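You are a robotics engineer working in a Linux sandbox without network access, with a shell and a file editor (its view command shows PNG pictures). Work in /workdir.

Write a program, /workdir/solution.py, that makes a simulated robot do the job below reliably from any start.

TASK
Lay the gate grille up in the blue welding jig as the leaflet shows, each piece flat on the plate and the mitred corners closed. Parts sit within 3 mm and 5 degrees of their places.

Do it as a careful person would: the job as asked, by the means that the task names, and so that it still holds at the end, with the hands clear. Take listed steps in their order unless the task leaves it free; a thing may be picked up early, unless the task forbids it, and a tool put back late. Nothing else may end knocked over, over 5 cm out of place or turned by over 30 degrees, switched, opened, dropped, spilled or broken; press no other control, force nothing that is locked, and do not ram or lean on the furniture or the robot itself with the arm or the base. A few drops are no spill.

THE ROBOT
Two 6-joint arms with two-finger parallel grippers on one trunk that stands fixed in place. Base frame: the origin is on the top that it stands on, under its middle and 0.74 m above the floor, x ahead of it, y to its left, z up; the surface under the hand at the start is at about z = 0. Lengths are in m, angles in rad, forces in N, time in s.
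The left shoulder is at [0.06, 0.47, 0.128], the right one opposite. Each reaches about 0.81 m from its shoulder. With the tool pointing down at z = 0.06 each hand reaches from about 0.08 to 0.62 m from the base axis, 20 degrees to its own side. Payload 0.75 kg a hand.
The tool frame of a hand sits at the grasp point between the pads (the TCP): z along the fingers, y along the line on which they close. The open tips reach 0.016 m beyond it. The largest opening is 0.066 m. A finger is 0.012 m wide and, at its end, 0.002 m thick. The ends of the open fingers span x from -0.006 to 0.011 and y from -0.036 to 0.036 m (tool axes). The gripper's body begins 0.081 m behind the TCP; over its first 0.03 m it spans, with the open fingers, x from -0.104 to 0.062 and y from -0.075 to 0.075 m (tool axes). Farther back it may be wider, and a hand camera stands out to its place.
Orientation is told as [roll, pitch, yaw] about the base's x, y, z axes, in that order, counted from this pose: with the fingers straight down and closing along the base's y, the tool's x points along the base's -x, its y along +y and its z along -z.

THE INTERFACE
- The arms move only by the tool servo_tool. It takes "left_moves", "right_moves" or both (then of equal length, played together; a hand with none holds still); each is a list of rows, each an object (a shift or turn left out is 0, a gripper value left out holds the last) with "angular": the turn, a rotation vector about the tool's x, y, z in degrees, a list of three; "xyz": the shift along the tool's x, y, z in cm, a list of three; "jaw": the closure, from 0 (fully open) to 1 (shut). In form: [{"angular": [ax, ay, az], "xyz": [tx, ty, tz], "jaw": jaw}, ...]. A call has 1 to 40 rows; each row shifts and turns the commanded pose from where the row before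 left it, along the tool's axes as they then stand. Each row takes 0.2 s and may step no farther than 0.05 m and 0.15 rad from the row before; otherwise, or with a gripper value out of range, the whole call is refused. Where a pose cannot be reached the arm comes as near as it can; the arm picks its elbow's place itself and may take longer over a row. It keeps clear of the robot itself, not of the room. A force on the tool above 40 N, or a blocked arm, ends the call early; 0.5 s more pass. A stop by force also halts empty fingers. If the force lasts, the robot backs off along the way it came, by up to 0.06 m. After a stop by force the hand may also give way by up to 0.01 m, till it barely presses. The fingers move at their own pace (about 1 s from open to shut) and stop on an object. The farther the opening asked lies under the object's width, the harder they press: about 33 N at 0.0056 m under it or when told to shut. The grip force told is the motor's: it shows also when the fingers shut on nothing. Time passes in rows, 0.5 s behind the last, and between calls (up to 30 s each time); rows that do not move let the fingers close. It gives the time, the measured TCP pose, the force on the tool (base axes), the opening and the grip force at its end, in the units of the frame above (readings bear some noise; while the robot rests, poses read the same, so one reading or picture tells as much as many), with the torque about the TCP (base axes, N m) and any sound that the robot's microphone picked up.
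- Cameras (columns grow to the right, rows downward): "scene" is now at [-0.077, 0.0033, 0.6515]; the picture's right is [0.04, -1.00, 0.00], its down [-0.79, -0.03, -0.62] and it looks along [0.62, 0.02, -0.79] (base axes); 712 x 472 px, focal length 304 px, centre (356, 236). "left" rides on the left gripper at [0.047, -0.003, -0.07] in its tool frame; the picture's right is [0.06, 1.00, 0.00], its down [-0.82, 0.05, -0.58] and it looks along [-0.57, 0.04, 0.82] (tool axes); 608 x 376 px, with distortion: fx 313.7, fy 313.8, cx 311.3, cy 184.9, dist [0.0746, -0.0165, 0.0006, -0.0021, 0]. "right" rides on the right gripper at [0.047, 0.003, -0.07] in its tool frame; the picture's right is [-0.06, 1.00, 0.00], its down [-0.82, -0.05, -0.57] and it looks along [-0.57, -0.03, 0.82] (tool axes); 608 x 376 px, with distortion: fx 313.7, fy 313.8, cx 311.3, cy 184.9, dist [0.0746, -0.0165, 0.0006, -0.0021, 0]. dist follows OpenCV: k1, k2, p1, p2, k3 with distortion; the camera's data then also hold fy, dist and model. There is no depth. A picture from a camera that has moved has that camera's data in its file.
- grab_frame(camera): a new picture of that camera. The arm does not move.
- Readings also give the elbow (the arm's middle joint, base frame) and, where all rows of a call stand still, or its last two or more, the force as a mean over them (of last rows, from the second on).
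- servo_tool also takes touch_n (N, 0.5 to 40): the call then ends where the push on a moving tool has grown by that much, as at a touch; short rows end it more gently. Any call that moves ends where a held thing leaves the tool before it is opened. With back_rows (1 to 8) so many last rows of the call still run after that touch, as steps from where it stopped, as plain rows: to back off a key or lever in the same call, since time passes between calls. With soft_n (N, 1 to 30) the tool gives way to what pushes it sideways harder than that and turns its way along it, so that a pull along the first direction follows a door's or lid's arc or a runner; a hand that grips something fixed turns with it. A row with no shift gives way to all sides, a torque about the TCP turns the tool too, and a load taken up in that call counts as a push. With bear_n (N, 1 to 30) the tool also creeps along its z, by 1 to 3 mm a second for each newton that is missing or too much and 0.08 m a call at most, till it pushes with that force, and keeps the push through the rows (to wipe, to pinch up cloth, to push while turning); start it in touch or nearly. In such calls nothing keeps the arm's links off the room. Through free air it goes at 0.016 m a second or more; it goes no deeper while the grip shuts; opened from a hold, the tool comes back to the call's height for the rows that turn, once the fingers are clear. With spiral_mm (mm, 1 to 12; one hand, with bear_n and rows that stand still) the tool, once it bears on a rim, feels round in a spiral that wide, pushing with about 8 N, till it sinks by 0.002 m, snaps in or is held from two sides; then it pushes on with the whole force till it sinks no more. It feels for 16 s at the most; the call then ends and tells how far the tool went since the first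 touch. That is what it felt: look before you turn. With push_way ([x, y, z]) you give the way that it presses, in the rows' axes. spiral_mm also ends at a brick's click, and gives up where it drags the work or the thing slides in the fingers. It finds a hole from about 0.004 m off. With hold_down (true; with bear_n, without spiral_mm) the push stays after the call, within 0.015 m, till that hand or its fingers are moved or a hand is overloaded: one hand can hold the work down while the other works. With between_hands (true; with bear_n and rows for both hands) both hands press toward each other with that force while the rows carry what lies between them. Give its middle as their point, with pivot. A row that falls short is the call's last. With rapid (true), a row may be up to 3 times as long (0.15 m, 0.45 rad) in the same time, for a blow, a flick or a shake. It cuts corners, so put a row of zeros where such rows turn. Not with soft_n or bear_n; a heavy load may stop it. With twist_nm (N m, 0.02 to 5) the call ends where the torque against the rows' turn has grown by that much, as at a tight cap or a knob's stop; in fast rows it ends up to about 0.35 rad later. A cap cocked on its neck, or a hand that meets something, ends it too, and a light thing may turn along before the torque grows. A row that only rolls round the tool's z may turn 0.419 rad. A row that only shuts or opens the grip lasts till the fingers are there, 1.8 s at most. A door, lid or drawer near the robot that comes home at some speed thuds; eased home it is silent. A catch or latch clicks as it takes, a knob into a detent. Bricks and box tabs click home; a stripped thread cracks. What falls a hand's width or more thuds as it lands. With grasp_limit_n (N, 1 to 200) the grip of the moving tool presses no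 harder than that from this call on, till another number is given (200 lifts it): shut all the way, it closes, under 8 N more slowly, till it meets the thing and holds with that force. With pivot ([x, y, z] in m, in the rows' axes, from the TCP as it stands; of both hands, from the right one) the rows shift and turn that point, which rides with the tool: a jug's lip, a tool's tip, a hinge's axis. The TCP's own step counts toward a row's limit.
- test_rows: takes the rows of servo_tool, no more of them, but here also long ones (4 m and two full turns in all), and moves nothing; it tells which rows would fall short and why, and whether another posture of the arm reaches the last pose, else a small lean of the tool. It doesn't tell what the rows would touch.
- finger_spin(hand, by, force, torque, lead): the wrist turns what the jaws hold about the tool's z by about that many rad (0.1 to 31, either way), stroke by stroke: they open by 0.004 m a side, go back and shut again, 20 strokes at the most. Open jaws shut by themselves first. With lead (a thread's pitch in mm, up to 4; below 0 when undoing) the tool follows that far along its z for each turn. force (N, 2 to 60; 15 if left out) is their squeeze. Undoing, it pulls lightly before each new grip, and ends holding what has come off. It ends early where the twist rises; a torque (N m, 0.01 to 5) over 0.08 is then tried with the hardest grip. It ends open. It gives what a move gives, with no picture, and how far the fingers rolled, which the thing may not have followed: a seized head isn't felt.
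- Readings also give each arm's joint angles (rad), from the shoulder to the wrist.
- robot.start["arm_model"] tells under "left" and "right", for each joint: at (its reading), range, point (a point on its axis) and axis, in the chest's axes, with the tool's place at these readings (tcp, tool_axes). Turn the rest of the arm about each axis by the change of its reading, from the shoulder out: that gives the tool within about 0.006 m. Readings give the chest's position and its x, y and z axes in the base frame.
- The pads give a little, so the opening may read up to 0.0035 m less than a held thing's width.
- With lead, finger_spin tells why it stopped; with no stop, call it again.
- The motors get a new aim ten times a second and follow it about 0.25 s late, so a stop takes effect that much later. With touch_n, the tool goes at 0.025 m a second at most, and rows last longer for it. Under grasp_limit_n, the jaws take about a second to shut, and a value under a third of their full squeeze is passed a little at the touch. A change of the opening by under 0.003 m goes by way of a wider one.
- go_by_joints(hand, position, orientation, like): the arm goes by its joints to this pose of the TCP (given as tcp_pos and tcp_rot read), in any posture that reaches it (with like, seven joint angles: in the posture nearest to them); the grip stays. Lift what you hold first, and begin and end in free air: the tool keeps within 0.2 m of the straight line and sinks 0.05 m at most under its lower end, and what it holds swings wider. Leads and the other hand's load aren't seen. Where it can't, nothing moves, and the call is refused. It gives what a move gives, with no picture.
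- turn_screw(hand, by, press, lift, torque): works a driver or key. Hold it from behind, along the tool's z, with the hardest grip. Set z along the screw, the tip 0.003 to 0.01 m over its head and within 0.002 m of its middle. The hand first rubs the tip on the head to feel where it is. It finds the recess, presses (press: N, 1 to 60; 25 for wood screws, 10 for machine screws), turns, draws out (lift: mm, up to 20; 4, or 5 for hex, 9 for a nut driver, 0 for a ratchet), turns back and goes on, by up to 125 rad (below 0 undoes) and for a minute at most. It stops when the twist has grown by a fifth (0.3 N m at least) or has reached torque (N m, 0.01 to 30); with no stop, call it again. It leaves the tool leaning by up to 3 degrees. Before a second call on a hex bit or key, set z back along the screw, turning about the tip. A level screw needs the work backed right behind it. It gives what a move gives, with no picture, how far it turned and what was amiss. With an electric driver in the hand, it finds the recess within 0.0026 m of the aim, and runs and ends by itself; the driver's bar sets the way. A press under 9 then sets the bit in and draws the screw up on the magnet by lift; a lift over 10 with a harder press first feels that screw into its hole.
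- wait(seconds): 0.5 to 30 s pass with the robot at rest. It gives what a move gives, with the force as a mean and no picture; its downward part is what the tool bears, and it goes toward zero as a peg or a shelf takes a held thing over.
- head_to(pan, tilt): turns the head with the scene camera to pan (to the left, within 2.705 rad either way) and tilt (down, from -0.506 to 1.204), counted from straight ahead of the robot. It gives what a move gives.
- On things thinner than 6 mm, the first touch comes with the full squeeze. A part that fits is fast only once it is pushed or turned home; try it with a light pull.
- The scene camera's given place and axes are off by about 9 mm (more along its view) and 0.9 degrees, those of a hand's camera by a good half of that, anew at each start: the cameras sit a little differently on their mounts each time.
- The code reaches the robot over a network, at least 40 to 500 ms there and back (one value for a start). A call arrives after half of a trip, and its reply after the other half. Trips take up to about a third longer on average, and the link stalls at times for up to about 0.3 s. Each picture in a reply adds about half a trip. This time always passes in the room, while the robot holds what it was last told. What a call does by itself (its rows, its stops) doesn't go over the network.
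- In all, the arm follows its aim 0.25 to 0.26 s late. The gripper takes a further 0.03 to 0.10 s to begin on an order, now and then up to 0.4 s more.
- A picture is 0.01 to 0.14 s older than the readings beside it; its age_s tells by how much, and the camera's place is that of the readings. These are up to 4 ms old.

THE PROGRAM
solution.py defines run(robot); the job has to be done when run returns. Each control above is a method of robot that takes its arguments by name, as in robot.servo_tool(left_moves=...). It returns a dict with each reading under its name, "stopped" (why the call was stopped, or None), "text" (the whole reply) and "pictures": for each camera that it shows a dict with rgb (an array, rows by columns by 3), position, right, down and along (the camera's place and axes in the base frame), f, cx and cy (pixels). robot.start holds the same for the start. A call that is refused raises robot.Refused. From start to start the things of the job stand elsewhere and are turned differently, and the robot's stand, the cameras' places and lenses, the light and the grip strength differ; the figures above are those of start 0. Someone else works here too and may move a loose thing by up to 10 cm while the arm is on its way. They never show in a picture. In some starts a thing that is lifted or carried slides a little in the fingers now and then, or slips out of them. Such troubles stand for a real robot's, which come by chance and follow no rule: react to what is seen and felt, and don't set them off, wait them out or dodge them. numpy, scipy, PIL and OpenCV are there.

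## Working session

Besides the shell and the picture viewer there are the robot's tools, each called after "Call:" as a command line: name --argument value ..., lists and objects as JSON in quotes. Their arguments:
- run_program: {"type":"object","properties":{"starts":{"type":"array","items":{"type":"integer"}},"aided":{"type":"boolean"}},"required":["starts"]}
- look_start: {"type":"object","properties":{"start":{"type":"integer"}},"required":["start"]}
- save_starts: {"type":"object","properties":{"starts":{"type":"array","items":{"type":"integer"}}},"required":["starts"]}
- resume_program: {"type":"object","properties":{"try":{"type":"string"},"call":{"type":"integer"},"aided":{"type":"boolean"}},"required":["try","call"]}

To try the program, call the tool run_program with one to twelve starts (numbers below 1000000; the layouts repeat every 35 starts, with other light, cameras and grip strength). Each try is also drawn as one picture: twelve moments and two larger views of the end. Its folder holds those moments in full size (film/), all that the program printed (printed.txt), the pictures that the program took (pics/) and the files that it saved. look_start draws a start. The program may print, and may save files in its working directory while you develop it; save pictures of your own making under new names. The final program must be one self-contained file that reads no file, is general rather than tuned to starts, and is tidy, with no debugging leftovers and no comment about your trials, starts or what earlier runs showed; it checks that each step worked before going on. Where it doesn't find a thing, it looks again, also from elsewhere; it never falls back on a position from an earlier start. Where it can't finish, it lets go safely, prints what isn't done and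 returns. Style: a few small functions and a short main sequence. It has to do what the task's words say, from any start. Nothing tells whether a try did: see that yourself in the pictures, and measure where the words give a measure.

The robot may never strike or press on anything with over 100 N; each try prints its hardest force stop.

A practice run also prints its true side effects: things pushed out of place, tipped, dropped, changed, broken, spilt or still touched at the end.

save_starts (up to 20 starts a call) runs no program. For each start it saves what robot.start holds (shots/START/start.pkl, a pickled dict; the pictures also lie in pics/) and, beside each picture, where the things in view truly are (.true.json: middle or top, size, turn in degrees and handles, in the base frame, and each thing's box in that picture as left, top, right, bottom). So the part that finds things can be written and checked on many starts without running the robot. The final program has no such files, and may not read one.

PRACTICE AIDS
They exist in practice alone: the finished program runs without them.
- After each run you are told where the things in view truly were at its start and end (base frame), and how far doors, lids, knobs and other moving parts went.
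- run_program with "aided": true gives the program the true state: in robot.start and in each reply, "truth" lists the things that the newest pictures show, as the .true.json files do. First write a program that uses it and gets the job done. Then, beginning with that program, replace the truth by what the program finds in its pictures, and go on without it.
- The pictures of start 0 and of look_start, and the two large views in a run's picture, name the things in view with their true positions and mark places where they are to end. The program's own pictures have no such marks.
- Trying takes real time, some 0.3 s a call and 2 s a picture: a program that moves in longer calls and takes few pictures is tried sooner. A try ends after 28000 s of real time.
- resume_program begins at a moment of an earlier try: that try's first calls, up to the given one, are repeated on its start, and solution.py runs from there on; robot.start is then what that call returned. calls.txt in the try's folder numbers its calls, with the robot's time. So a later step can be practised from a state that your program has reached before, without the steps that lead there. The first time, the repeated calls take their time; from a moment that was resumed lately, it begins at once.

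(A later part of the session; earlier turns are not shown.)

```bash
cd /workdir; cat src/f_bench.py
```

```text
# ---------------------------------------------------------------- the workbench

class Part:
    """One piece on the bench.

    Its slot is the number of the jig's place in which it lies, and so is its place if it lies
    there exactly. A short tube also has the widest gap at its mitres.
    """

    def __init__(self, piece, pose):
        self.piece, self.pose, self.slot, self.place = piece, pose, None, None
        self.gap, self.tries, self.unsure = 0.0, 0, False


class Bench:
    """What is known to lie where, and the two arms that work among it."""

    def __init__(self, robot):
        self.robot, self.arms = robot, [Arm(robot, side) for side in SHOULDER]
        self.jig, self.leaflet, self.boards, self.parts = None, None, [], []
        self.head_error, self.boards_from_afar = np.eye(4), []
        self.last_seen, self.snags, self.pushes = None, [], 0

    @property
    def furniture(self):
        bases = [arm.base for arm in self.arms]
        return [(ROOM, level(self.leaflet[0, 3])), (POLE, sum(bases) / 2 @ level(-SHOULDER["left"][0])),
                (LEAFLET, self.leaflet)] + [(ARM_BASE, base) for base in bases]

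    def pieces(self, without=None):
        return [(part.piece, part.pose) for part in self.parts if part is not without]

    def occupied(self, without=None):
        """What no further piece can lie inside of."""
        known = [part for part in self.parts if part.place is not None or not part.unsure]
        plate = (JIG_PLATE, raised(self.jig, -0.003))
        return [(part.piece, part.pose) for part in known if part is not without] + [plate]

    def fixtures(self):
        return self.furniture + [(JIG, self.jig)] + [(BOARD, pose) for pose in self.boards]

    def room(self, poses, points, without=None):
        """The least clearance, over these poses, of points that ride with them."""
        world = np.vstack([apply(pose, points[:, :3]) for pose in poses])
        gaps = distance_to(world, self.fixtures() + self.pieces(without)).reshape(len(poses), -1)
        return (gaps - points[:, 3]).min()

    def routes(self, arm, start, goal, points, without=None):
        """The ways to the goal on which points that ride with the hand touch nothing."""
        least = min(self.room([start], points, without) - MM, 0)
        return (path for path in arm.routes(start, goal)
                if arm.reaches(path[1:] + [goal]) and self.room(path, points, without) > least)

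    def travel(self, arm, goal):
        """Takes an empty hand through free air; tells whether there was a way."""
        self.park(arm)
        for path in itertools.islice(self.routes(arm, arm.tips, goal, hand_points(OPEN)), 0, 12, 5):
            if arm.accepts(path):
                arm.follow(path)
                return True
        return False

    def park(self, working=None):
        """Takes the arms that are not working out of the way."""
        for arm in self.arms:
            if arm.tips[2, 3] < 0.045:
                arm.line(raised(arm.tips, 0.05))
            if arm.adrift:
                arm.reset_aim()
            if arm is not working and apart(arm.tips, arm.home) > 0.05:
                path = self.jig is not None and next(self.routes(arm, arm.tips, arm.home, hand_points(OPEN)), None)
                arm.follow(path or list(arm.routes(arm.tips, arm.home))[-2])

    def overview(self, pan):
        self.park()
        self.robot.head_to(pan=pan, tilt=1.0)
        picture = self.robot.grab_frame(camera="scene")["pictures"]["scene"]
        return View(picture, read_camera(picture) @ self.head_error)


def over(shape, pose, points, margin=0.0):
    """Which points lie above a flat thing, or within the margin of it."""
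    return (abs(apply(inv(pose), points)[..., :2]) < shape.corners.max(0)[:2] + margin).all(-1)


def viewpoints(arm, points, distance, earlier):
    """Poses from which the hand's camera sees the points, unlike the earlier views, best first."""
    middle, now = points.mean(0), to_polar(arm.side, arm.tips)
    focus = apply(arm.eye.pose, distance * unit(np.array([0, -0.2, 1])))
    bearing = to_polar(arm.side, frame(middle) @ DOWN)[0]
    choices = []
    for spin, lean in itertools.product(np.arange(-2.8, 2.9, 0.35), (0, -0.25, 0.25, -0.5)):
        tips = level(*middle, bearing + spin) @ frame(turn=(0, lean, 0)) @ DOWN @ frame(-focus)
        sight = unit(middle - apply(tips, arm.eye.pose[:3, 3]))
        alike = max([sight @ unit(middle - view.pose[:3, 3]) for view in earlier] + [0.78])
        if arm.reaches(tips):
            seen = arm.eye.sees(apply(inv(tips), middle + 1.15 * (points - middle))).mean()
            choices.append((15 * alike - 8 * seen + abs(lean) + 0.15 * abs(spin - now[5]) + 0.1 * abs(spin), tips))
    return [tips for _, tips in sorted(choices, key=lambda choice: choice[0])]


def look_at(bench, arm, points, distance, earlier=()):
    for scale in (1, 1.25, 0.85):
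        for tips in viewpoints(arm, points, scale * distance, earlier):
            if bench.room([tips], hand_points(OPEN)) > 0.02 and bench.travel(arm, tips):
                return arm.view()
    raise Trouble("there is no place to look from")


def survey(bench):
    """Finds the jig, the boards and the leaflet, and levels the scene camera on the jig."""
    for pan in PANS:
        view = bench.overview(pan)
        for guess in find_flat(view, JIG_PLATE, BLUE):
            pose, found = fit([view], JIG, guess, [0.02, 0.02, 0.008, 0.01, 0.01, 0.1], (2, 1.5, 1, 1))
            if found > 0.4:
                bench.jig = level(*pose[:2, 3], 0, heading(pose))
                bench.head_error = inv(view.pose) @ bench.jig @ inv(pose) @ view.pose
                view.pose = view.pose @ bench.head_error
                bench.boards = bench.boards_from_afar = find_flat(view, BOARD, BRIGHT, 2)
                bench.leaflet = find_leaflet(view)
                return
    raise Trouble("the jig is not to be seen")


def calibrate(bench, arm):
    """Learns the arm's errors by looking at the jig from several sides."""
    known_eye, views = arm.find_eye(), []
    way = (SHOULDER[arm.side] - bench.jig[:3, 3]) * (1, 1, 0)
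    points = apply(bench.jig, JIG.points[::9]) + unit(way) * max(norm(way) - 0.62, 0)
    for distance in (0.28, 0.24, 0.21, 0.26, 0.22, 0.24, 0.21, 0.26):
        views.append(look_at(bench, arm, points, distance, views))
        if not known_eye:
            known_eye = arm.find_eye()
            continue
        pose, found = find_jig(views[-1], bench.jig)
        if found > 0.4:
            arm.calibration.learn(arm.joints, bench.jig @ inv(pose) @ arm.tips)
        if len(arm.calibration.sightings) == 5:
            return
    if len(arm.calibration.sightings) < 2:
        raise Trouble(f"the {arm.side} hand's camera does not make out the jig")


# ---------------------------------------------------------------- keeping track of the parts

def two_views(bench, piece, guess, arm=None, earlier=()):
    """Looks at a place from two new sides. A view of the jig is tied to the jig, and the arm learns from it."""
    arm = arm or min(bench.arms, key=lambda arm: apart(frame(SHOULDER[arm.side]), guess))
    views = []
    for _ in range(2):
        view = look_at(bench, arm, apply(guess, piece.points), 0.14 + 0.45 * piece.length, [*earlier, *views])
        views.append(view)
        if over(JIG, bench.jig, guess[:3, 3]):
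            pose, found = sight_jig(view, bench.jig, bench.pieces())
            if found > 0.35:
                view.pose = bench.jig @ inv(pose) @ view.pose
                arm.calibration.learn(arm.joints, view.pose @ inv(arm.eye.pose))
    return views


def floors(bench, pose):
    """The heights on which a piece near this pose may lie."""
    return MM * np.array((PLATE, 0, 17, 23, 32) if over(JIG, bench.jig, pose[:3, 3], 0.02) else (0, BOARD_TOP))


def tubes(bench):
    return [part for part in bench.parts if part.piece in TUBES]


def missing(bench, pieces=LEAFLET_ORDER):
    return [piece for piece in pieces
            if sum(part.piece is piece for part in bench.parts) < len(piece.places)]


def identify(bench, likely, pieces, guess, reach):
    """Notes each of these pieces that a hand sees near the guess; tells whether there was one."""
    views, count = two_views(bench, likely, guess), len(bench.parts)
    fits = [(piece, *locate(views, piece, guess, reach, floors(bench, guess), bench.occupied())) for piece in pieces]
    for piece, pose, found in sorted(fits, key=lambda result: -result[2]):
        if found > SEEN and not overlaps(piece, pose, bench.pieces()):
            if found < CLEAR:
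                pose, found = refine(two_views(bench, piece, pose, earlier=views), piece, pose, bench.occupied())
            bench.parts += [Part(piece, pose)] * int(found > SEEN)
    return len(bench.parts) > count


def take_stock(bench, pan=0.0):
    """Has a hand look closely at whatever resembles a missing piece in the scene picture."""
    view, solid, tried = bench.overview(pan), (LONG_TUBE, SHORT_TUBE, BAR), []
    for group, tint in (((DIAMOND,), None), ((RING,), None), (solid, None), (solid, BLUE)):
        for shape, pose in [(JIG_PLATE, bench.jig)] + bench.furniture[2:] + bench.pieces():
            view.blank(shape, pose, 2)
        misses = 0
        for piece, guess in candidates(view, missing(bench, group), tint, bench.furniture + bench.pieces()):
            if misses == 2 or not missing(bench, group):
                break
            if not overlaps(piece, guess, bench.pieces() + [t for t in tried if t[0] is piece]):
                with contextlib.suppress(Trouble):
                    if not identify(bench, piece, missing(bench, group), guess, 0.02 if piece.hollow else 0.05):
                        misses += 1
                        tried.append((piece, guess))


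def search(bench, piece):
    """Looks for a missing piece: with the head turned this way and that, then with a hand all over."""
    count = sum(part.piece is piece for part in bench.parts)
    grid = [level(x, y, 0.02) for x in (0.12, 0.26, 0.4, 0.52) for y in np.arange(-0.6, 0.61, 0.15)]
    grid = [bench.jig @ level(x, 0, 0.03) for x in (0.06, -0.06)] + sorted(grid, key=lambda g: apart(g, bench.jig))
    for where in (*PANS, *grid):
        if np.ndim(where) == 0:
            take_stock(bench, where)
        else:
            with contextlib.suppress(Trouble):
                identify(bench, SHORT_TUBE, [piece], where, 0.09)
        if sum(part.piece is piece for part in bench.parts) > count:
            return


def misplacement(piece, pose, goal):
    """How far the piece lies off a goal: along it, across it and in height, where that is worst."""
    twin = min(pose @ piece.symmetries, key=lambda twin: norm(twin[:3, 0] - goal[:3, 0]))
    ends, corners = (abs(apply(inv(goal) @ twin, points) - points) for points in (piece.ends, piece.corners))
    return np.r_[ends[:, :2].max(0), corners[:, 2].max()]


def place_near(bench, piece, pose, limits):
    """The number of the place that the pose is off by less than the limits, if there is one."""
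    return next((i for i, place in enumerate(piece.places)
                 if (misplacement(piece, pose, bench.jig @ place) < MM * np.array(limits)).all()), None)


def tolerances(part):
    """How far a part may lie off its place, in mm. A long tube must leave room for the short ones."""
    if part.piece.hollow:
        return 3.5, 3.5, 3.2
    if part.piece is LONG_TUBE:
        return 1.3 if part.place is None and part.tries < 4 else 2.2, 2.2, 3.2
    return 1.9, 2.2, 3.2


def relocate(bench, part, views):
    """The part's pose in these views, sought ever farther from where it was, and how well it is seen."""
    piece, others = part.piece, bench.occupied(part)
    pose, found = refine(views, piece, part.pose, others)
    if found > SEEN and place_near(bench, piece, pose, (4, 4, 4)) is not None:
        return pose, found
    for reach in (0.015, 0.06):
        rival = locate(views, piece, part.pose, reach, floors(bench, part.pose), others)
        if rival[1] > found + 0.04:
            pose, found = rival
        if found > CLEAR:
            break
    return pose, found


def glance(bench, views, pieces):
    """Marks the parts of these kinds that the views should show in their places, but do not."""
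    for part in bench.parts:
        showing = [view for view in views if view.sees(apply(part.pose, part.piece.points)).mean() > 0.7]
        if showing and part.place is not None and part.piece in pieces:
            pose, found = fit(showing, part.piece, part.pose, [MM] * 3 + [0.01] * 3, (4, 3, 2), others=bench.pieces(part))
            part.unsure |= found < 0.25 or apart(pose, part.pose) > 0.002


def mitre_gap(views, pose, end):
    """The gap at one end of a short tube, from the dark line that it shows between the bevels."""
    across, widths = np.arange(-6, 6.01, 0.1), []
    mitre = pose @ level(end * (SHORT_TUBE.length - SHORT_TUBE.width) / 2, 0, SHORT_TUBE.height / 2, -end * np.pi / 4)
    points = apply(mitre, box(across, np.linspace(-6, 6, 9), (0,)) * MM)
    for view in views:
        if view.sees(points).all():
            shades = np.exp(sample(view.tones, view.project(points).reshape(len(across), -1, 2))[..., 0]).mean(1)
            darkness = np.linspace(shades[0], shades[-1], len(shades)) - shades
            widths.append(0.1 * (darkness > darkness.max() / 2).sum())
    return max(min(widths, default=0) - 0.8, 0) * MM


def review(bench, part, arm=None):
    """Finds anew where a part and the things beside it lie; one that has gone is struck off."""
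    piece, views, part.unsure = part.piece, [], False
    for least in (CLEAR, SEEN):
        views = two_views(bench, piece, part.pose, arm, views)
        pose, found = relocate(bench, part, views)
        if found > SEEN:
            in_jig = over(JIG, bench.jig, np.array([pose[:3, 3], part.pose[:3, 3]])).all()
            part.pose = levelled(views, piece, pose, bench.pieces(part), in_jig)
        if found > least:
            part.place, bench.last_seen = place_near(bench, piece, part.pose, tolerances(part)), part
            part.slot = None if piece.hollow else place_near(bench, piece, part.pose, (10, 4, 3.2))
            if piece is SHORT_TUBE and part.place is not None:
                part.gap = max(mitre_gap(views, part.pose, end) for end in (1, -1))
            bench.boards = [refit_board(views, board, bench.pieces())
                            if over(BOARD, board, part.pose[:3, 3], 0.07) else board
                            for board in bench.boards_from_afar]
            glance(bench, views, LEAFLET_ORDER[:LEAFLET_ORDER.index(piece) * in_jig])
            return
    bench.parts.remove(part)
    take_stock(bench)
```

```bash
cd /workdir; cat src/d_arm.py src/e_motion.py; cat dev/n.sh; cat dev/p1.py; ls runs | tail -14
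```

```text
# ---------------------------------------------------------------- the arms' geometry

SHOULDER = {"left": np.array([0.06, 0.47, 0.128]), "right": np.array([0.06, -0.47, 0.128])}
UPPER_ARM, FOREARM, HAND = 0.3058, 0.3, 0.2
DOWN = frame(turn=(0, np.pi, 0))
TIPS = frame((4.4 * MM, 0, 14.5 * MM))


def forward(side, joints):
    """The TCP's pose at these joint angles."""
    waist, shoulder, elbow, roll, pitch, spin = joints
    return (frame(SHOULDER[side], (0, 0, waist)) @ frame(turn=(0, shoulder, 0))
            @ frame((0, 0, UPPER_ARM), (0, elbow, 0)) @ level(z=FOREARM, yaw=roll)
            @ frame(turn=(0, pitch, 0)) @ level(z=HAND, yaw=spin))


def inverse(side, tcp):
    """The joint angles for one or many poses of the TCP; out of reach, the elbow is straight."""
    tool_x, tool_y, tool_z, position = np.moveaxis(tcp[..., :3, :], -1, 0)
    x, y, z = np.moveaxis(position - HAND * tool_z - SHOULDER[side], -1, 0)
    bend = (x * x + y * y + z * z - UPPER_ARM ** 2 - FOREARM ** 2) / (2 * UPPER_ARM * FOREARM)
    waist, elbow = np.arctan2(y, x), np.arccos(np.clip(bend, -1, 1))
    shoulder = (np.arctan2(np.hypot(x, y), z)
                - np.arctan2(FOREARM * np.sin(elbow), UPPER_ARM + FOREARM * np.cos(elbow)))
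    hinge = np.stack([-np.sin(waist), np.cos(waist), 0 * waist], -1)
    along, under = (np.stack([np.cos(waist) * np.sin(slope), np.sin(waist) * np.sin(slope), np.cos(slope)], -1)
                    for slope in (shoulder + elbow, shoulder + elbow + np.pi / 2))
    return np.stack([waist, shoulder, elbow,
                     np.arctan2(dot(hinge, tool_z), dot(under, tool_z)),
                     np.arccos(np.clip(dot(along, tool_z), -1, 1)),
                     np.arctan2(dot(along, tool_y), -dot(along, tool_x))], -1)


def read_tcp(reply, side):
    turn = Rotation.from_euler("xyz", reply[side + "_tcp_rot"]).as_rotvec()
    return frame(reply[side + "_tcp_pos"], turn) @ DOWN


def read_camera(picture):
    axes = np.array([picture["right"], picture["down"], picture["along"]]).T
    return frame(picture["position"], Rotation.from_matrix(axes).as_rotvec())


class Calibration:
    """Where the fingertips truly are for a given reading, learnt from sightings of the jig."""

    SPREAD = np.r_[np.radians([1.2, 0.7, 0.7, 2.5, 2.5, 2.5]),
                   0.015, 0.015, 0.004, np.radians([0.4, 0.4, 0.1]),
                   [1.5 * MM] * 3, np.radians([0.4] * 3)]

    def __init__(self, side):
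        self.side, self.errors, self.sightings = side, np.zeros(18), []

    def tips(self, joints, errors=None):
        offsets, base, hand = np.split(self.errors if errors is None else errors, 3)
        shoulder = frame(SHOULDER[self.side])
        return (shoulder @ twist(base) @ inv(shoulder) @ forward(self.side, joints + offsets)
                @ TIPS @ twist(hand))

    def joints(self, tips):
        offsets, base, hand = np.split(self.errors, 3)
        shoulder = frame(SHOULDER[self.side])
        tcp = shoulder @ inv(shoulder @ twist(base)) @ tips @ inv(TIPS @ twist(hand))
        return inverse(self.side, tcp) - offsets

    def learn(self, joints, tips):
        self.sightings = self.sightings[:5] + self.sightings[5:][-11:] + [(joints, tips)]
        noise = np.r_[[0.5 * MM] * 3, [0.003] * 3]

        def misfit(scaled):
            misses = [between(self.tips(q, scaled * self.SPREAD), seen) / noise
                      for q, seen in self.sightings]
            return np.r_[scaled, np.ravel(misses)]
        result = least_squares(misfit, self.errors / self.SPREAD, loss="soft_l1", f_scale=2, max_nfev=20)
        self.errors = result.x * self.SPREAD


# ---------------------------------------------------------------- moving an arm

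OPEN = 0.066
RELEASE = 0.0018  # how far each finger opens to let go
LIMITS = np.array([(-2.6, -1.0, 0.36, -1.45, 0.4, -2.9), (2.6, 2.0, 2.8, 1.45, 2.1, 2.9)])


class Trouble(Exception):
    """A step did not work out."""


def to_polar(side, tips):
    """Bearing, radius, height, lean (two values) and spin of the hand, as seen from its shoulder."""
    x, y, _ = tips[:3, 3] - SHOULDER[side]
    local = level(yaw=-np.arctan2(y, x)) @ tips @ DOWN
    lean = np.array([-local[1, 2], local[0, 2], 0]) / np.sinc(np.arccos(min(local[2, 2], 1)) / np.pi)
    return np.array([np.arctan2(y, x), np.hypot(x, y), tips[2, 3], *lean[:2],
                     heading(frame(turn=-lean) @ local)])


def from_polar(side, polar):
    bearing, radius, height, lean_x, lean_y, spin = polar
    return (level(*SHOULDER[side][:2], 0, bearing) @ frame((radius, 0, height), (lean_x, lean_y, 0))
            @ level(yaw=spin) @ DOWN)


def steps(start, end, sizes):
    count = int(np.ceil((abs(end - start) / sizes).max()))
    return [start + (end - start) * (i + 1) / count for i in range(count)]


def raised(pose, height):
    return level(z=height) @ pose


class Arm:
    """One arm, addressed by where its fingertips truly are."""

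    def __init__(self, robot, side):
        self.robot, self.side, self.reply = robot, side, robot.start
        self.calibration, self.eye = Calibration(side), None
        self.aim, self.opening, self.adrift = read_tcp(self.reply, side), OPEN, True
        self.lead, self.sag = np.zeros(6), np.zeros(6)
        self.home = from_polar(side, (1.1 * np.sign(SHOULDER[side][1]), 0.28, 0.25, 0, 0, 0))

    @property
    def joints(self):
        return inverse(self.side, read_tcp(self.reply, self.side))

    @property
    def tips(self):
        return self.calibration.tips(self.joints)

    @property
    def base(self):
        return level(*SHOULDER[self.side][:2] + self.calibration.errors[6:8])

    @property
    def gap(self):
        return self.reply[self.side + "_opening"]

    def strain(self, tips):
        """How awkward one or many poses are for the arm: infinite where it cannot reach."""
        tips = np.asarray(tips)
        joints = self.calibration.joints(tips)
        spare, spin = np.minimum(joints - LIMITS[0], LIMITS[1] - joints), abs(joints[..., 5])
        palm = norm(tips[..., :2, 3] - 0.062 * tips[..., :2, 2] - SHOULDER[self.side][:2], axis=-1)
        off_base = palm > np.interp(spin, (0, 0.8, 2.3, 3), (0.125, 0.16, 0.165, 0.145))
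        cost = (np.maximum(1 - spare / 0.25, 0) ** 2).sum(-1) + 0.08 * spin
        return np.where((spare.min(-1) > 0) & off_base, cost, np.inf)

    def reaches(self, tips):
        return bool(np.isfinite(self.strain(tips)).all())

    def rows(self, aims):
        moves = [between(a, b) for a, b in zip([self.aim] + aims, aims)]
        return {self.side + "_moves": [
            {"xyz": (move[:3] * 100).tolist(), "angular": np.degrees(move[3:]).tolist(),
             "jaw": 1 - self.opening / OPEN} for move in moves]}

    def send(self, aims):
        for first in range(0, len(aims), 40):
            batch = aims[first:first + 40]
            self.reply = self.robot.servo_tool(**self.rows(batch))
            self.aim = batch[-1]
            if self.reply["stopped"] or "short by" in self.reply["text"]:
                self.aim, self.adrift = read_tcp(self.reply, self.side), True
                self.lead, self.sag = np.zeros(6), np.zeros(6)
                raise Trouble(f"{self.side} arm: {(self.reply['stopped'] or 'fell short').split(';')[0]}")

    def reset_aim(self):
        """At the start and after a stop the commanded pose is unknown; a move by joints sets it."""
        with contextlib.suppress(self.robot.Refused):
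            aim = raised(read_tcp(self.reply, self.side), 0.005)
            self.reply = self.robot.go_by_joints(
                hand=self.side, position=aim[:3, 3].tolist(), like=list(self.reply[self.side + "_joint angles"]),
                orientation=list(self.reply[self.side + "_tcp_rot"]))
            self.aim, self.adrift, self.sag = aim, False, np.zeros(6)

    def follow(self, path, adapt=True):
        """Goes through the poses, commanding each joint ahead by what friction and weight hold back.

        What the hand still misses by at the end is partly added to later commands.
        """
        aims, last = [self.aim], self.joints
        for tips in path:
            joints = self.calibration.joints(tips)
            upper_arm, forearm = np.sin(np.cumsum(joints[1:3]))
            friction = np.array([2.0, 8.3 + 9 * upper_arm, 6.5, 2.2, 2.8, 2.2]) / 1000
            weight = np.array([0, -17.5 * upper_arm - 9.5 * forearm, -9 * forearm, 0, 0, 0]) / 1000
            self.lead, last = np.clip(self.lead + (joints - last) / 0.001, -1, 1), joints
            aim, before = forward(self.side, joints + weight + self.lead * friction), aims[-1]
            aim = frame(aim[:3, 3]) @ twist(self.sag) @ frame(-aim[:3, 3]) @ aim
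            aims += [before @ twist(part) for part in steps(0, between(before, aim), [0.028] * 3 + [0.085] * 3)]
        self.send(aims[1:] + aims[-1:])
        if adapt:
            tcp = read_tcp(self.reply, self.side)
            miss = (between(tcp, forward(self.side, last)).reshape(2, 3) @ tcp[:3, :3].T).ravel()
            most = np.repeat([0.003, 0.007], 3)
            self.sag = np.clip(self.sag + 0.4 * np.clip(miss, -most, most), -3 * most, 3 * most)

    def line(self, goal, pace=0.015, adapt=True):
        start = self.tips
        self.follow([start @ twist(part) for part in steps(0, between(start, goal), [pace] * 3 + [0.07] * 3)], adapt)

    def press(self, goal, most=15):
        """Moves there once; tells whether it got down that far, bearing on with at most so many newtons."""
        self.line(goal, 0.004, adapt=False)
        return self.tips[2, 3] - goal[2, 3] < 0.005 and self.reply[self.side + "_contact_force"][2] < most

    def settle(self, goal, points, aside, above, tries=7):
        """Moves there until the points that ride with the hand are near enough, unless it is held up."""
        sag = self.sag
        for attempt in range(tries):
            self.line(goal, 0.006)
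            miss = apply(self.tips, points) - apply(goal, points)
            if miss[:, 2].mean() > (0.005 if attempt < 2 else 0.003):
                self.sag = sag
                return False
            if norm(miss[:, :2], axis=1).max() < aside and abs(miss[:, 2].mean()) < above:
                break
        return True

    def relax(self):
        """Takes the push off whatever the hand touches."""
        self.lead = np.zeros(6)
        self.follow([self.tips], adapt=False)

    def grip(self, opening):
        self.opening = opening
        self.send([self.aim] * 2)

    def holds(self, piece):
        return self.opening == 0 and -0.005 < self.gap - piece.width < 0.006

    def routes(self, start, goal):
        """Ways to swing round the shoulder, from the most direct to ones drawn in and raised."""
        a, b = to_polar(self.side, start), to_polar(self.side, goal)
        for bearing, height, radius in itertools.product((np.pi, 1.1), (0, 0.16), (None, 0.5, 0.42, 0.34, 0.27, 0.21)):
            corners = np.array([a, a, b, b])
            corners[1:3, 0] = np.clip(corners[1:3, 0], -bearing, bearing)
            if radius:
                corners[1:3, 1] = np.clip(corners[1:3, 1], radius if radius < 0.4 else 0.25, radius)
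            corners[1:3, 2] = np.maximum(corners[1:3, 2], height)
            sizes = np.array([0.026 / max(corners[1:3, 1].max(), 0.33), 0.026, 0.026, 0.08, 0.08, 0.08])
            yield [from_polar(self.side, polar) for p, q in zip(corners, corners[1:])
                   for polar in steps(p, q, sizes)] or [goal]

    def accepts(self, path):
        """Whether the robot itself sees no limit or self-collision along the path."""
        path = path[::-1][::len(path) // 39 + 1][::-1]
        aims = [forward(self.side, self.calibration.joints(tips)) for tips in path]
        return "every row is in reach" in self.robot.test_rows(**self.rows(aims))["text"]

    def picture(self):
        return self.robot.grab_frame(camera=self.side)["pictures"][self.side]

    def find_eye(self):
        """Finds from the fingers' outline how the camera truly sits on the hand."""
        picture, outline = self.picture(), finger_outline(self.gap)
        self.eye = View(picture, inv(read_tcp(self.reply, self.side) @ TIPS) @ read_camera(picture))
        pose, found = best_of(
            fit([self.eye], outline, frame(shift * MM), [0.02] * 3 + [0.01] * 3, (40, 25, 15, 8, 4, 2, 2), DARK)
            for shift in box((0, -7, 7), (0, -5, 5), (0, -9, 9)))
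        self.eye.pose = inv(pose) @ self.eye.pose
        self.eye.blank(outline, np.eye(4))
        return found > 0.65

    def view(self):
        view = View(self.picture(), self.tips @ self.eye.pose)
        view.blank(finger_outline(self.gap), self.tips)
        return view
# usage: n.sh run from to [grep]
grep -v test_rows /workdir/runs/$1/notes.txt | grep -n '' | sed -n "$2,$3p" | grep -E "${4:-.}" | sed -E 's/cpu[0-9.]+//; s/ +/ /g; s/\[ /[/g; s/\. / /g; s/\.\]/]/g; s/^([0-9]+): ?[0-9.]+ c[0-9]+/\1/; s/true-est/te/' | cut -c1-170
from S import *
import json
class Fake:
    def __init__(s,st): s.start=st
def accepts(arm,path):
    T=path[-1]@inv(TIPS);sp=abs(to_polar(arm.side,T)[5]);r=norm((T[:3,3]-.048*T[:3,2]-SHOULDER[arm.side])[:2]);return r>np.interp(sp,[0,.8,2.3,3],[.135,.17,.17,.148])
Arm.accepts=accepts;Bench.park=lambda *a:None
def route(b,arm,s,g,pts,p):
    return True
def lie(k,t,B):
    T=level(*t['centre'],np.radians(t['yaw']));ti=np.radians(min(t['tilt'],180-t['tilt']))
    if ti>1:
        if k is not BAR: T=T@frame(turn=(np.pi/2,0,0))
        ti=abs(ti-np.pi/2)
    if t['centre'][2]>k.height/2+.002 and t['foot_top_z'][0]<.004:
        if not k.hollow: ti=np.arcsin((t['centre'][2]-k.height/2)/(k.length/2))
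        O=[frame(T[:3,3])@frame(turn=ti*level(yaw=a+heading(T))[:3,0])@frame(-T[:3,3])@T for a in (np.arange(0,6.28,.2) if k.hollow else (1.57,-1.57))]
        T=max(O,key=lambda T:distance_to(apply(T,k.points),[(BOARD,b) for b in B]).min())
    return T
def mk(n):
    st=pickle.load(open('../shots/%d/start.pkl'%n,'rb'));tr={}
    for f in glob.glob('../shots/%d/pics/*.true.json'%n):
        for t in json.load(open(f))['things']: tr[t['name'],tuple(t['centre'])]=t
    tr=list(tr.values())
    if not tr: return
    b=Bench(Fake(st));g=lambda t:level(*t['centre'][:2],0,np.radians(t['yaw']))
    b.jig=[g(t) for t in tr if 'jig' in t['name']][0];b.boards=[g(t) for t in tr if 'board' in t['name']];LF=[level(*t['centre'][:2]) for t in tr if 'leaf' in t['name']][0]
    b.leaflet=LF
    b.parts=[Part(KIND[t['name']],lie(KIND[t['name']],t,b.boards)) for t in tr if t['name'] in KIND];return b
if __name__=='__main__':
  for n in map(int,sys.argv[1:]):
    b=mk(n)
    if not b: continue
    out=[];t0=time.time()
    for k in LEAFLET_ORDER:
        for p in [p for p in b.parts if p.piece is k]:
            o=k.name[0]+':'
            for _ in range(4):
                G=goals_for(b,p)
                try: r=plan(b,p,G)
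                except Trouble: o+='FAIL';break
                arm,a,ln,g,z=r;a=a@ln;c=(between(uprights(r.pose),g@DOWN)*U);c='%s%s%s%s'%('s%d'%round(c[0]) if abs(c[0])>1 else '','d%d'%(k.height*500-c[2]) if c[2]>-2 else '','p%d'%np.degrees(np.arcsin(abs(g[0,2]))) if abs(g[0,2])>.1 else '','ROLL%.1f'%np.arccos(ln[2,2]) if ln[2,2]<.999 else '');pts=np.vstack([hand_points(k.width),np.c_[apply(inv(g),k.points),np.full(len(k.points),.008)]])
                o+=arm.side[0].upper()+c+('' if route(b,arm,lifted(k,a)@g,lifted(k,z)@g,pts,p) else 'NOROUTE')
                p.pose=z
                if .5<abs(z[2,2])<.9: p.pose=level(*z[:2,3],z[2,3]-.005,heading(z));o+='~';continue
                d=[apart(z,b.jig@q) for q in k.places]
                if min(d)<1e-4: p.place=int(np.argmin(d));break
            out.append(o)
    print(n,'%.0fs'%(time.time()-t0),*[o for o in out if len(o)>3],flush=True)
019_start238
019_start269
020_start211
020_start231
020_start232
020_start233
020_start235
020_start236
020_start239
020_start240
020_start242
020_start243
020_start244
020_start253
```

```bash
cd /workdir; sh dev/n.sh 020_start231 1 110 | cut -c1-150 | head -120; cat runs/020_start231/printed.txt | head -30; ls runs/020_start231
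```

```text
1 p2 eye left True
2 p3 find_jig 0.50 [5.5 -2 1.7 0.2 -1 -1.3]
3 p4 find_jig 0.56 [1.9 1.3 -0.2 -0.2 -1 0.4]
4 p5 find_jig 0.59 [-1 -0.9 0.4 0.1 -0.2 -0 ]
5 p6 find_jig 0.62 [1.7 0.7 -1 -0.2 0.1 0 ]
6 p7 find_jig 0.60 [-0.3 0.3 -0.2 0.2 0.3 -0.2]
7 p8 eye right True
8 p9 find_jig 0.48 [-6.1 2.9 -0.7 3.1 -0.5 -2.1]
9 p10 find_jig 0.47 [0 -1.2 1.5 0.2 0.6 -0.1]
10 p11 find_jig 0.54 [-0.3 -0.3 0.7 -0.3 0.3 -0 ]
11 p12 find_jig 0.48 [0.7 0.6 0.9 0.1 -0 0.2]
12 p13 find_jig 0.48 [-0.9 -0.3 0.5 0.1 0.1 -0.1]
13 p18 inspect True diamond 0.57 [487.1 -328.7 10.9] y74.4 t1.1
14 p20 inspect True diamond 0.63 [355.9 -338.1 19.1] y16.6 t25.2
15 p24 inspect True ring 0.53 [196.5 -294.8 10.8] y0.0 t0.9
16 p26 inspect True ring 0.64 [502 -215.5 10.8] y-0.0 t1.2
17 p28 inspect True ring 0.60 [323.6 -223.3 26.1] y-0.0 t1.4
18 p32 inspect True ring 0.55 [178.9 -187.4 10.5] y-0.0 t1.7
19 p34 inspect True long tube 0.59 short tube 0.34 bar 0.15 [253 403.6 25.4] y90.3 t0.7
20 p36 inspect True long tube 0.52 short tube 0.58 bar 0.15 [360.6 405.1 24.6] y90.2 t0.6
21 p38 inspect True long tube 0.61 short tube 0.35 bar 0.26 [190.8 366.9 10 ] y-99.7 t0.3
22 p42 inspect True short tube 0.31 bar 0.51 [188.7 -82.1 8 ] y127.6 t2.9
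23 p44 inspect False short tube 0.21 bar 0.21 [229.3 342 18.1] y-85.0 t90.9
24 p46 inspect False short tube 0.28 bar 0.48 [341.9 -78.4 23.4] y147.0 t0.8
25 p47 sight 0.52 [-0.4 -0.1 0.2 0 -0.1 -0.1]
26 p48 sight 0.54 [-0.3 0.2 -0.4 0.2 -0.4 -0 ]
27 p48 inspect False short tube 0.30 bar 0.20 [294.4 -3.7 22.1] y-43.9 t1.0
28 p50 inspect True short tube 0.59 bar 0.19 [469.4 452.3 19.1] y37.6 t10.6
29 p51 sight 0.55 [0.2 0.1 -0.1 0 -0 0.1]
30 p52 sight 0.56 [-0.3 0 0.1 0.1 0.2 0.1]
31 p52 inspect False bar 0.20 [293.9 233.7 33.9] y30.6 t14.1
32 p56 review ring place None 0.58 0.67 jig [-402.4 143.8 11.5] y-90.3 t0.0 te [1.8 -1.6 -1.5] tilt 0
33 p56 PLAN ring right [195.9 -293.8 11.5] y45.0 t0.0 -> [310.3 37.7 22 ] y165.3 t0.0 grasp [0 0 -3 0 -0 0] lean 0.0 
34 p57 look [-0.4 -2 -0 ] 0.55 te [0.5 -0.4 -1.5] tilt 0
35 p57 settle z27 n3 [-1 0.4 -0 ] F [2 2 -2]
36 p57 press z15 n1 [1.6 0.9 0.1] F [-1 -0 2]
37 p57 settle z8 n2 [-0.3 0.4 0.3] F [-2 -2 1]
38 p57 hold gap 52.8 [-0.7 0 0.2]
39 p58 check 0.49 [0.7 -0 -0.1 0 0 0 ] te [0.3 -0.9 -1.1] tilt 0
40 p59 check 0.51 [0.8 0 0.3 -0 0.4 0 ] te [-1.6 0.6 0.5] tilt 1
41 p59 sight 0.49 [0.5 0.5 -0.5 -0.1 0.2 -0.2]
42 p59 settle z44 n1 [0.5 -0.6 -1 ] F [-0 0 1]
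43 p59 settle z34 n1 [0.3 -0.6 -0.4] F [-0 -1 1]
44 p59 settle z27 n2 [0.1 0.2 0.6] F [-3 -4 -0]
45 p59 settle z19 n1 [-0.5 0.2 0.6] F [-1 -2 3]
46 p60 sight 0.56 [0.6 0.5 -0.4 -0.1 0.2 -0.2]
47 p61 sight 0.50 [-0.4 0.6 0.1 0.1 0.1 -0 ]
48 p61 review ring place 2 0.67 jig [-72.3 27.4 21.7] y75.0 t0.0 te [-0.3 -0.4 0.3] tilt 0
49 p63 review ring place None 0.61 jig [-325.4 -164.3 10.6] y-90.3 t0.0 te [-0.3 0.4 -0.6] tilt 0
50 p63 PLAN ring right [503.5 -215.1 10.6] y15.0 t0.0 -> [365.3 38 22 ] y30.3 t0.0 grasp [0 0 -3 0 -11 0] lean 0.0 
51 p64 look [0.1 0.2 0.1] 0.64 te [-0.2 0.2 -0.7] tilt 0
52 p64 settle z27 n1 [1.7 0.4 0.9] F [1 1 1]
53 p64 press z15 n1 [0.6 -1.2 0.3] F [1 -0 1]
54 p64 settle z8 n1 [1 -0.6 -0.2] F [-0 -1 1]
55 p64 hold gap 52.8 [1.2 0 0.7]
56 p65 check 0.50 [-0 -0.1 0.2 -0 -1.2 -0 ] te [-0.4 0.5 -0.6] tilt 0
57 p66 check 0.42 [0.2 0 -0.5 -0 0.1 0 ] te [0.2 -0.2 0.7] tilt 1
58 p66 sight 0.46 [-0.5 0.5 -0.2 0 0 -0.1]
59 p66 settle z44 n1 [-0.5 -0.7 0 ] F [-1 0 0]
60 p66 settle z34 n1 [0.1 -0.9 0.6] F [1 -1 1]
61 p66 settle z27 n2 [0.6 -0.1 1.4] F [3 6 -2]
62 p66 settle z19 n1 [-0.2 -0.1 -0.4] F [0 1 2]
63 p67 sight 0.52 [-0.4 -0.1 -0.5 0.2 0 -0.2]
64 p68 sight 0.52 [-0.1 0 0.3 -0 -0 -0 ]
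65 p68 review ring place 3 0.62 jig [-72.6 -27 21.7] y-60.0 t0.0 te [0.2 0.5 0.3] tilt 0
66 p70 review ring place None 0.60 jig [-332.7 13.8 26 ] y-90.3 t0.0 te [-1.2 -0.3 -1 ] tilt 0
67 p70 PLAN ring right [325.5 -223.4 26 ] y45.0 t0.0 -> [180 20 10] y75.3 t0.0 grasp [0 0 -3 0 -0 0] lean 0.0 
68 p71 look [0.1 0.1 -0.1] 0.53 te [-1.2 0.5 -0.9] tilt 0
69 p71 settle z42 n1 [0.1 0.8 -0.1] F [1 1 2]
70 p71 press z30 n1 [-0.2 1.2 1 ] F [-0 -0 2]
71 p71 settle z23 n1 [-0.2 0.7 0 ] F [0 0 1]
72 p71 hold gap 52.8 [0.2 0 1.2]
73 p72 check 0.47 [-0.8 0 -0 0 -0.6 0 ] te [-0.8 -0.3 -0.7] tilt 0
74 p73 check 0.47 [-0.1 -0.1 0.1 0 -0 -0 ] te [-0 -0.8 0.6] tilt 0
75 p73 settle z16 n1 [0.1 0.3 0.5] F [-0 -0 0]
76 p73 press z10 n1 [-0.3 -0.3 0.3] F [0 2 0]
77 p73 press z6 n1 [-0.4 -0.2 -0.4] F [-0 0 1]
78 p73 press z2 n1 BLOCKED [-0.8 -0.1 -2.5] F [1 0 11]
79 p77 review ring place None 0.49 0.67 jig [-86.6 157.8 9.4] y-15.0 t0.0 te [-0.4 0.1 0.6] tilt 0
80 p77 PLAN ring left [180.1 21.8 9.4] y-74.7 t0.0 -> [309.5 180.7 22 ] y-44.7 t0.0 grasp [0 0 -3 0 -0 0] lean 0.0 
81 p78 look [0.8 0.3 -0 ] 0.56 te [-0.5 -0.6 0.6] tilt 0
82 p78 settle z25 n1 [-0.4 0.9 -0.1] F [1 -0 1]
83 p78 press z13 n1 [0.5 1 -1.3] F [-0 -1 1]
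84 p78 settle z6 n1 [0.1 1 -0.4] F [-0 -0 1]
85 p78 hold gap 52.8 [0.2 0 -0.3]
86 p79 check 0.41 [0.6 0 -0.5 -0 0.7 0 ] te [-0.8 -0 1 ] tilt 0
87 p80 check 0.50 [-0 -0 0.2 0 0.5 0 ] te [-0 0 0.5] tilt 0
88 p80 sight 0.45 [0.3 0.2 -0.1 0.1 0.1 0 ]
89 p80 settle z45 n2 [-0.1 -0.7 1 ] F [2 -2 -1]
90 p80 settle z35 n1 [0.2 -0.6 -0.6] F [-0 -0 -0]
91 p80 settle z28 n1 [0.1 -0.6 -0.1] F [0 -1 1]
92 p80 settle z20 n1 [0.4 -0.1 0 ] F [-0 -1 0]
93 p81 sight 0.55 [0.1 -0 -0.1 0.3 0.1 -0 ]
94 p82 sight 0.49 [0.1 0.5 -0.1 0.1 -0.1 0 ]
95 p82 review ring place 0 0.67 jig [71.9 28.2 21.7] y-135.0 t0.0 te [0.1 0.2 0.3] tilt 0
96 p86 review ring place None 0.54 0.68 jig [-296.4 158.8 10.9] y-90.3 t0.0 te [-0.2 -0.6 -0.9] tilt 0
97 p86 PLAN ring right [180.3 -187.9 10.9] y75.0 t0.0 -> [100 -70 10] y60.3 t0.0 grasp [0 0 -3 0 -0 0] lean 0.0 
98 p87 look [-0.3 -0.5 -0.1] 0.57 te [-0.3 0.6 -0.9] tilt 0
99 p87 settle z27 n1 [1 -0.3 -0.1] F [0 -1 2]
100 p87 press z15 n1 [1.2 0.1 -0.4] F [1 0 1]
101 p87 settle z8 n1 [1 0.5 -0.3] F [1 0 2]
102 p87 hold gap 52.8 [1.6 0 0.7]
103 p88 check 0.51 [-0.3 -0 -0.1 0 0.1 0 ] te [-0.4 -0.2 -0.7] tilt 0
104 p89 check 0.42 [0.7 0 -0.4 -0 1.1 0 ] te [-0.6 -0.2 0.2] tilt 0
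105 p89 settle z17 n1 [0.8 -1 -0 ] F [0 0 1]
106 p89 press z12 n1 [-0.7 -0 -0.1] F [0 0 0]
107 p89 press z8 n1 [-0.7 0.5 0.1] F [-0 -1 -0]
108 p89 press z4 n1 BLOCKED [-1.5 1.1 -2.2] F [1 -2 9]
109 p98 inspect False ring 0.55 [100.3 -69.9 9.6] y-0.0 t1.8
110 p99 sight 0.55 [0 0.3 -0 0.1 0.1 -0 ]
Trying again: there is no way to take the ring.
Trying again: there is no way to take the ring.
Trying again: there is no way to take the ring.
Trying again: there is no way to take the ring.
Trying again: there is no way to take the ring.
Trying again: there is no way to take the ring.
Trying again: there is no way to take the ring.
Trying again: there is no way to take the ring.
Trying again: there is no way to take the ring.
Trying again: there is no way to take the ring.
Trying again: there is no way to take the ring.
Trying again: there is no way to take the ring.
Trying again: there is no way to take the ring.
Trying again: there is no way to take the ring.
Not done: a ring is not in its place.
Not done: a diamond is not in its place.
Not done: a bar is not in its place.
Not done: a long tube is not in its place.
Not done: a short tube is not in its place.
calls.txt
film
film.png
log.pkl
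notes.txt
pics
printed.txt
solution.py
```

```bash
cd /workdir; cat src/z_log.py; cat dev/S.py
```

```text
import pickle, time, traceback
np.set_printoptions(precision=1, suppress=True, linewidth=200)
U = np.r_[[1000] * 3, [57.3] * 3]
LOG, NOTES, STATE = [], [], dict(clock=0, truth=None, pics=0, calls=0)
def note(*a): NOTES.append('%6.1f c%d p%d ' % (STATE['clock'], STATE['calls'], STATE['pics']) + ' '.join(map(str, a)))
class Spy:
    def __init__(s, r): s._r = r; s.start = r.start; s.Refused = r.Refused
    def __getattr__(s, name):
        def call(**k):
            r = getattr(s._r, name)(**k); STATE['calls'] += 1
            STATE['clock'] = r.get('clock', STATE['clock'])
            if name == 'grab_frame':
                STATE['pics'] += 1; STATE['truth'] = r.get('truth')
                p = r['pictures'][k['camera']]; p['id'] = STATE['pics']
                LOG.append(('pic', p['id'], k['camera'], {a: (cv2.imencode('.png', b)[1] if a == 'rgb' else b) for a, b in p.items()}, r.get('truth')))
            if name == 'test_rows': STATE['tests'] = STATE.get('tests', 0) + 1
            elif r.get('stopped') or any(w in r.get('text', '') for w in ('short by', 'thud', 'sound', 'heard')):
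                note('!!', name, r.get('stopped'), [l[:150] for l in r['text'].split('\n') if any(w in l for w in ('short by', 'thud', 'sound', 'heard'))][:2])
            return r
        return call
_vi = View.__init__
def _init(s, p, pose): _vi(s, p, pose); s.id = p.get('id'); s.gap = None
View.__init__ = _init
def pack(v): return (v.id, v.pose.copy(), v.gap)
def wrap(owner, name, after):
    old = owner[name] if isinstance(owner, dict) else getattr(owner, name)
    def new(*a, **k):
        t = time.process_time(); r = old(*a, **k); STATE['cpu'] = time.process_time() - t; after(r, *a, **k); return r
    owner.__setitem__(name, new) if isinstance(owner, dict) else setattr(owner, name, new)
def _view(v, arm): v.gap = (arm.gap, arm.tips); LOG.append(('view', pack(v)))
wrap(Arm, 'view', _view)
wrap(Bench, 'overview', lambda v, b, *a: LOG.append(('view', pack(v))))
wrap(Arm, 'follow', lambda r, a, path, *x, **k: LOG.append(('follow', a.side, len(path), path[-1], a.tips, a.sag.copy(), a.lead.copy(), a.calibration.joints(path[-1]) - a.joints, a.reply[a.side + '_contact_force'], STATE['clock'])))
_learn = Calibration.learn
def _l(c, q, t): LOG.append(('learn', c.side, q, t, c.tips(q), STATE['pics'])); _learn(c, q, t)
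Calibration.learn = _l
wrap(Arm, 'find_eye', lambda r, a: note('eye', a.side, r))
def show(T): return '%s y%.1f t%.1f' % (T[:3, 3] * 1000, np.degrees(heading(T)), np.degrees(np.arccos(np.clip(T[2, 2], -1, 1))))
FITS = []
wrap(globals(), 'locate', lambda r, views, piece, *a: FITS.append((piece.name, *r)))
VIEWS = []
wrap(globals(), 'two_views', lambda r, *a, **k: VIEWS.extend(map(pack, r)))
def _ident(ok, bench, likely, pieces, guess, reach):
    r = FITS[-len(pieces):]
    LOG.append(('inspect', [k.name for k in pieces], guess, VIEWS[-2:], r, [(k.name, T) for k, T in bench.pieces()], reach))
    note('inspect', ok, *['%s %.2f' % (k, f) for k, T, f in r], show(max(r, key=lambda a: a[2])[1]))
wrap(globals(), 'identify', _ident)
wrap(globals(), 'survey', lambda r, bench: (STATE.update(bench=bench), LOG.append(('bench', bench.jig, bench.boards, bench.furniture[2][1], bench.head_error))))
wrap(globals(), 'find_jig', lambda r, v, g: note('find_jig %.2f' % r[1], between(g, r[0]) * U))
wrap(globals(), 'sight_jig', lambda r, v, g, o: note('  sight %.2f' % r[1], between(g, r[0]) * U))
def truly(part):
    b = STATE['bench']; tr = STATE['truth'] or []
    for t in tr:
        if 'jig' in t['name']: STATE['jig'] = t
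    P = [t for t in tr if all(w in t['name'] for w in part.piece.name.split()) and 'board' not in t['name']]
    if not P or 'jig' not in STATE: return lambda T: ''
    j = STATE['jig']; W = b.jig @ inv(level(*j['centre'][:2], 0, heading(b.jig) + np.arctan(np.tan(np.radians(j['yaw']) - heading(b.jig)))))
    def f(T):
        t = min(P, key=lambda t: norm(apply(W, np.array(t['centre'])) - T[:3, 3]))
        return 'true-est %s tilt %s' % (T[:3, :3].T @ (apply(W, np.array(t['centre'])) - T[:3, 3]) * 1000, t['tilt'])
    return f
wrap(globals(), 'plan', lambda r, b, part, g: note('PLAN', part.piece.name, '%s %s -> %s grasp %s lean %.1f' % (r.arm.side, show(r.pose), show(r.goal), (between(uprights(r.pose), r.grasp @ DOWN) * U).round(), np.arccos(min(1, r.lean[2, 2]))), 'cpu%.1f' % STATE['cpu']))
LAST = []
wrap(globals(), 'fit', lambda r, views, shape, guess, *a, **k: LAST.append((getattr(shape, 'name', ''), guess, *r)))
_ll = last_look
def last_look(b, part, m):
    LAST.clear(); before = part.pose
    try: _ll(b, part, m)
    finally:
        if LAST: note('look', (between(before, LAST[-1][2]) * U)[:3], '%.2f' % LAST[-1][3], truly(part)(part.pose)); LOG.append(('look', part.piece.name, STATE['pics'], (before, *LAST[-1][2:])))
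wrap(globals(), 'take_hold', lambda r, b, part, m: note('hold gap %.1f' % (m.arm.gap * 1000), (between(inv(m.grasp), r) * U)[:3]))
def _ch(r, arm, view, piece, held): note('check %.2f' % max(f[3] for f in LAST[-8:]), between(held, r) * U if r is not held else 'same', truly(Part(piece, 0))(arm.tips @ r)); LOG.append(('check', piece.name, STATE['pics'], held, r, arm.tips))
wrap(globals(), 'check_hold', _ch)
def _mv(name):
    old = getattr(Arm, name)
    def new(arm, goal, *a, **k):
        c = STATE['calls']; r = old(arm, goal, *a, **k); note('  %s z%.0f n%d' % (name, goal[2, 3] * 1000, STATE['calls'] - c), '' if r else 'BLOCKED', (between(goal, arm.tips) * U)[:3], 'F', np.array(arm.reply[arm.side + '_contact_force']).round()); return r
    setattr(Arm, name, new)
_mv('settle'); _mv('press')
_review = review
SCORES = []
wrap(globals(), 'relocate', lambda r, *a: SCORES.append('%.2f' % r[1]))
def review(b, part, arm=None):
    before, others = part.pose, [(k.name, T) for k, T in b.pieces(part)]; SCORES.clear(); VIEWS.clear(); _review(b, part, arm)
    LOG.append(('review', part.piece.name, before, VIEWS[:4], part.pose, others))
    note('review', part.piece.name, 'place %s' % part.place if part in b.parts else 'LOST', *SCORES, 'jig', show(inv(b.jig) @ part.pose), 'gap%.1f' % (part.gap * 1000) if part.gap else '', truly(part)(part.pose))
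_glance = glance
def glance(b, *a):
    LAST.clear(); _glance(b, *a)
    if LAST: note('glance', *['%s%d' % (f[0][0], f[3] * 100) for f in LAST], *['UNSURE ' + p.piece.name for p in b.parts if p.unsure and p.piece not in TUBES])
_ti = Trouble.__init__
Trouble.__init__ = lambda s, *a: (_ti(s, *a), note('TROUBLE', *a))[0]
def logged(main):
    def run(robot):
        began = time.time()
        try:
            main(Spy(robot))
        except Exception: NOTES.append(traceback.format_exc()); print(traceback.format_exc()[-500:])
        note('END cpu %.0f tests %d wall %.0f' % (time.process_time(), STATE.get('tests', 0), time.time() - began))
        pickle.dump(LOG, open('log.pkl', 'wb')); open('notes.txt', 'w').write('\n'.join(NOTES) + '\n')
    return run
run = logged(run)
import glob,time,sys
from util import *
for _f in sorted(glob.glob('/workdir/src/[a-y]_*.py')): exec(compile(open(_f).read(),_f,'exec'))
np.set_printoptions(precision=1,suppress=True,linewidth=200)
KIND={'grille ring':RING,'grille diamond':DIAMOND,'grille bar':BAR,'long mitred tube':LONG_TUBE,'short mitred tube':SHORT_TUBE}
U=np.r_[[1000]*3,[57.3]*3]
_vi=View.__init__
def _init(s,p,pose): _vi(s,p,pose);s.rgb=p['rgb']
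View.__init__=_init
def draw(view,things,s=2,crop=None,cols=((255,0,0),(0,255,0),(255,255,0),(0,255,255),(255,0,255))):
    im=cv2.resize((view.rgb*(.6+.4*view.clear[...,None])).astype(np.uint8),None,fx=s,fy=s,interpolation=cv2.INTER_CUBIC)
    for k,(sh,T) in enumerate(things):
        P=apply(T,sh.points);P=P[(view.facing(sh,T)>0)&view.sees(P)]
        if sh is JIG: P=P[~hidden(P,view.pose[:3,3],[(sh,T)])]
        for q in view.project(P): cv2.circle(im,tuple((q*s+(s-1)/2).round().astype(int).tolist()),1 if s>1.4 else 0,cols[(LEAFLET_ORDER.index(sh) if sh in LEAFLET_ORDER else k)%len(cols)],-1)
    if crop is not None:
        c,w,h=crop;c=view.project(np.array(c))*s;im=cv2.getRectSubPix(im,(w,h),(float(np.clip(c[0],w/2,im.shape[1]-w/2).round())-.5,float(np.clip(c[1],h/2,im.shape[0]-h/2).round())-.5))
    return im
def text(im,t):
    cv2.putText(im,t,(3,14),0,.45,(0,0,0),3);cv2.putText(im,t,(3,14),0,.45,(255,255,255),1);return im
PIECE={k.name:k for k in LEAFLET_ORDER}
class Run:
    def __init__(s,d):
        s.L=load(d);s.pics={l[1]:l for l in s.L if l[0]=='pic'};s.packs={l[1][0]:l[1] for l in s.L if l[0]=='view'}
        b=[l for l in s.L if l[0]=='bench']
        if b: s.jig,s.boards,s.leaflet,s.head=b[0][1:5]
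    def pic(s,i): p=dict(s.pics[i][3]);p['rgb']=cv2.imdecode(p['rgb'],1);return p
    def truth(s,i): return s.pics[i][4] or []
    def view(s,pk):
        if isinstance(pk,int): pk=s.packs[pk]
        p=s.pic(pk[0]);v=View(p,pk[1]);v.id=pk[0]
        if pk[2]: v.blank(finger_outline(pk[2][0]),pk[2][1]);v.rgb=cv2.undistort(p['rgb'],v.lens,np.array(p['dist']));v.tips=pk[2][1]
        return v
    def get(s,t): return [l for l in s.L if l[0]==t]
def truth_frame(R,pairs):
    A=np.array([p[0] for p in pairs]);B=np.array([p[1] for p in pairs])
    o=least_squares(lambda x:(apply(level(x[0],x[1],0,x[2]),A)-B)[:,:2].ravel()*1000,np.zeros(3),loss='cauchy',f_scale=3);return level(o.x[0],o.x[1],0,o.x[2])
```

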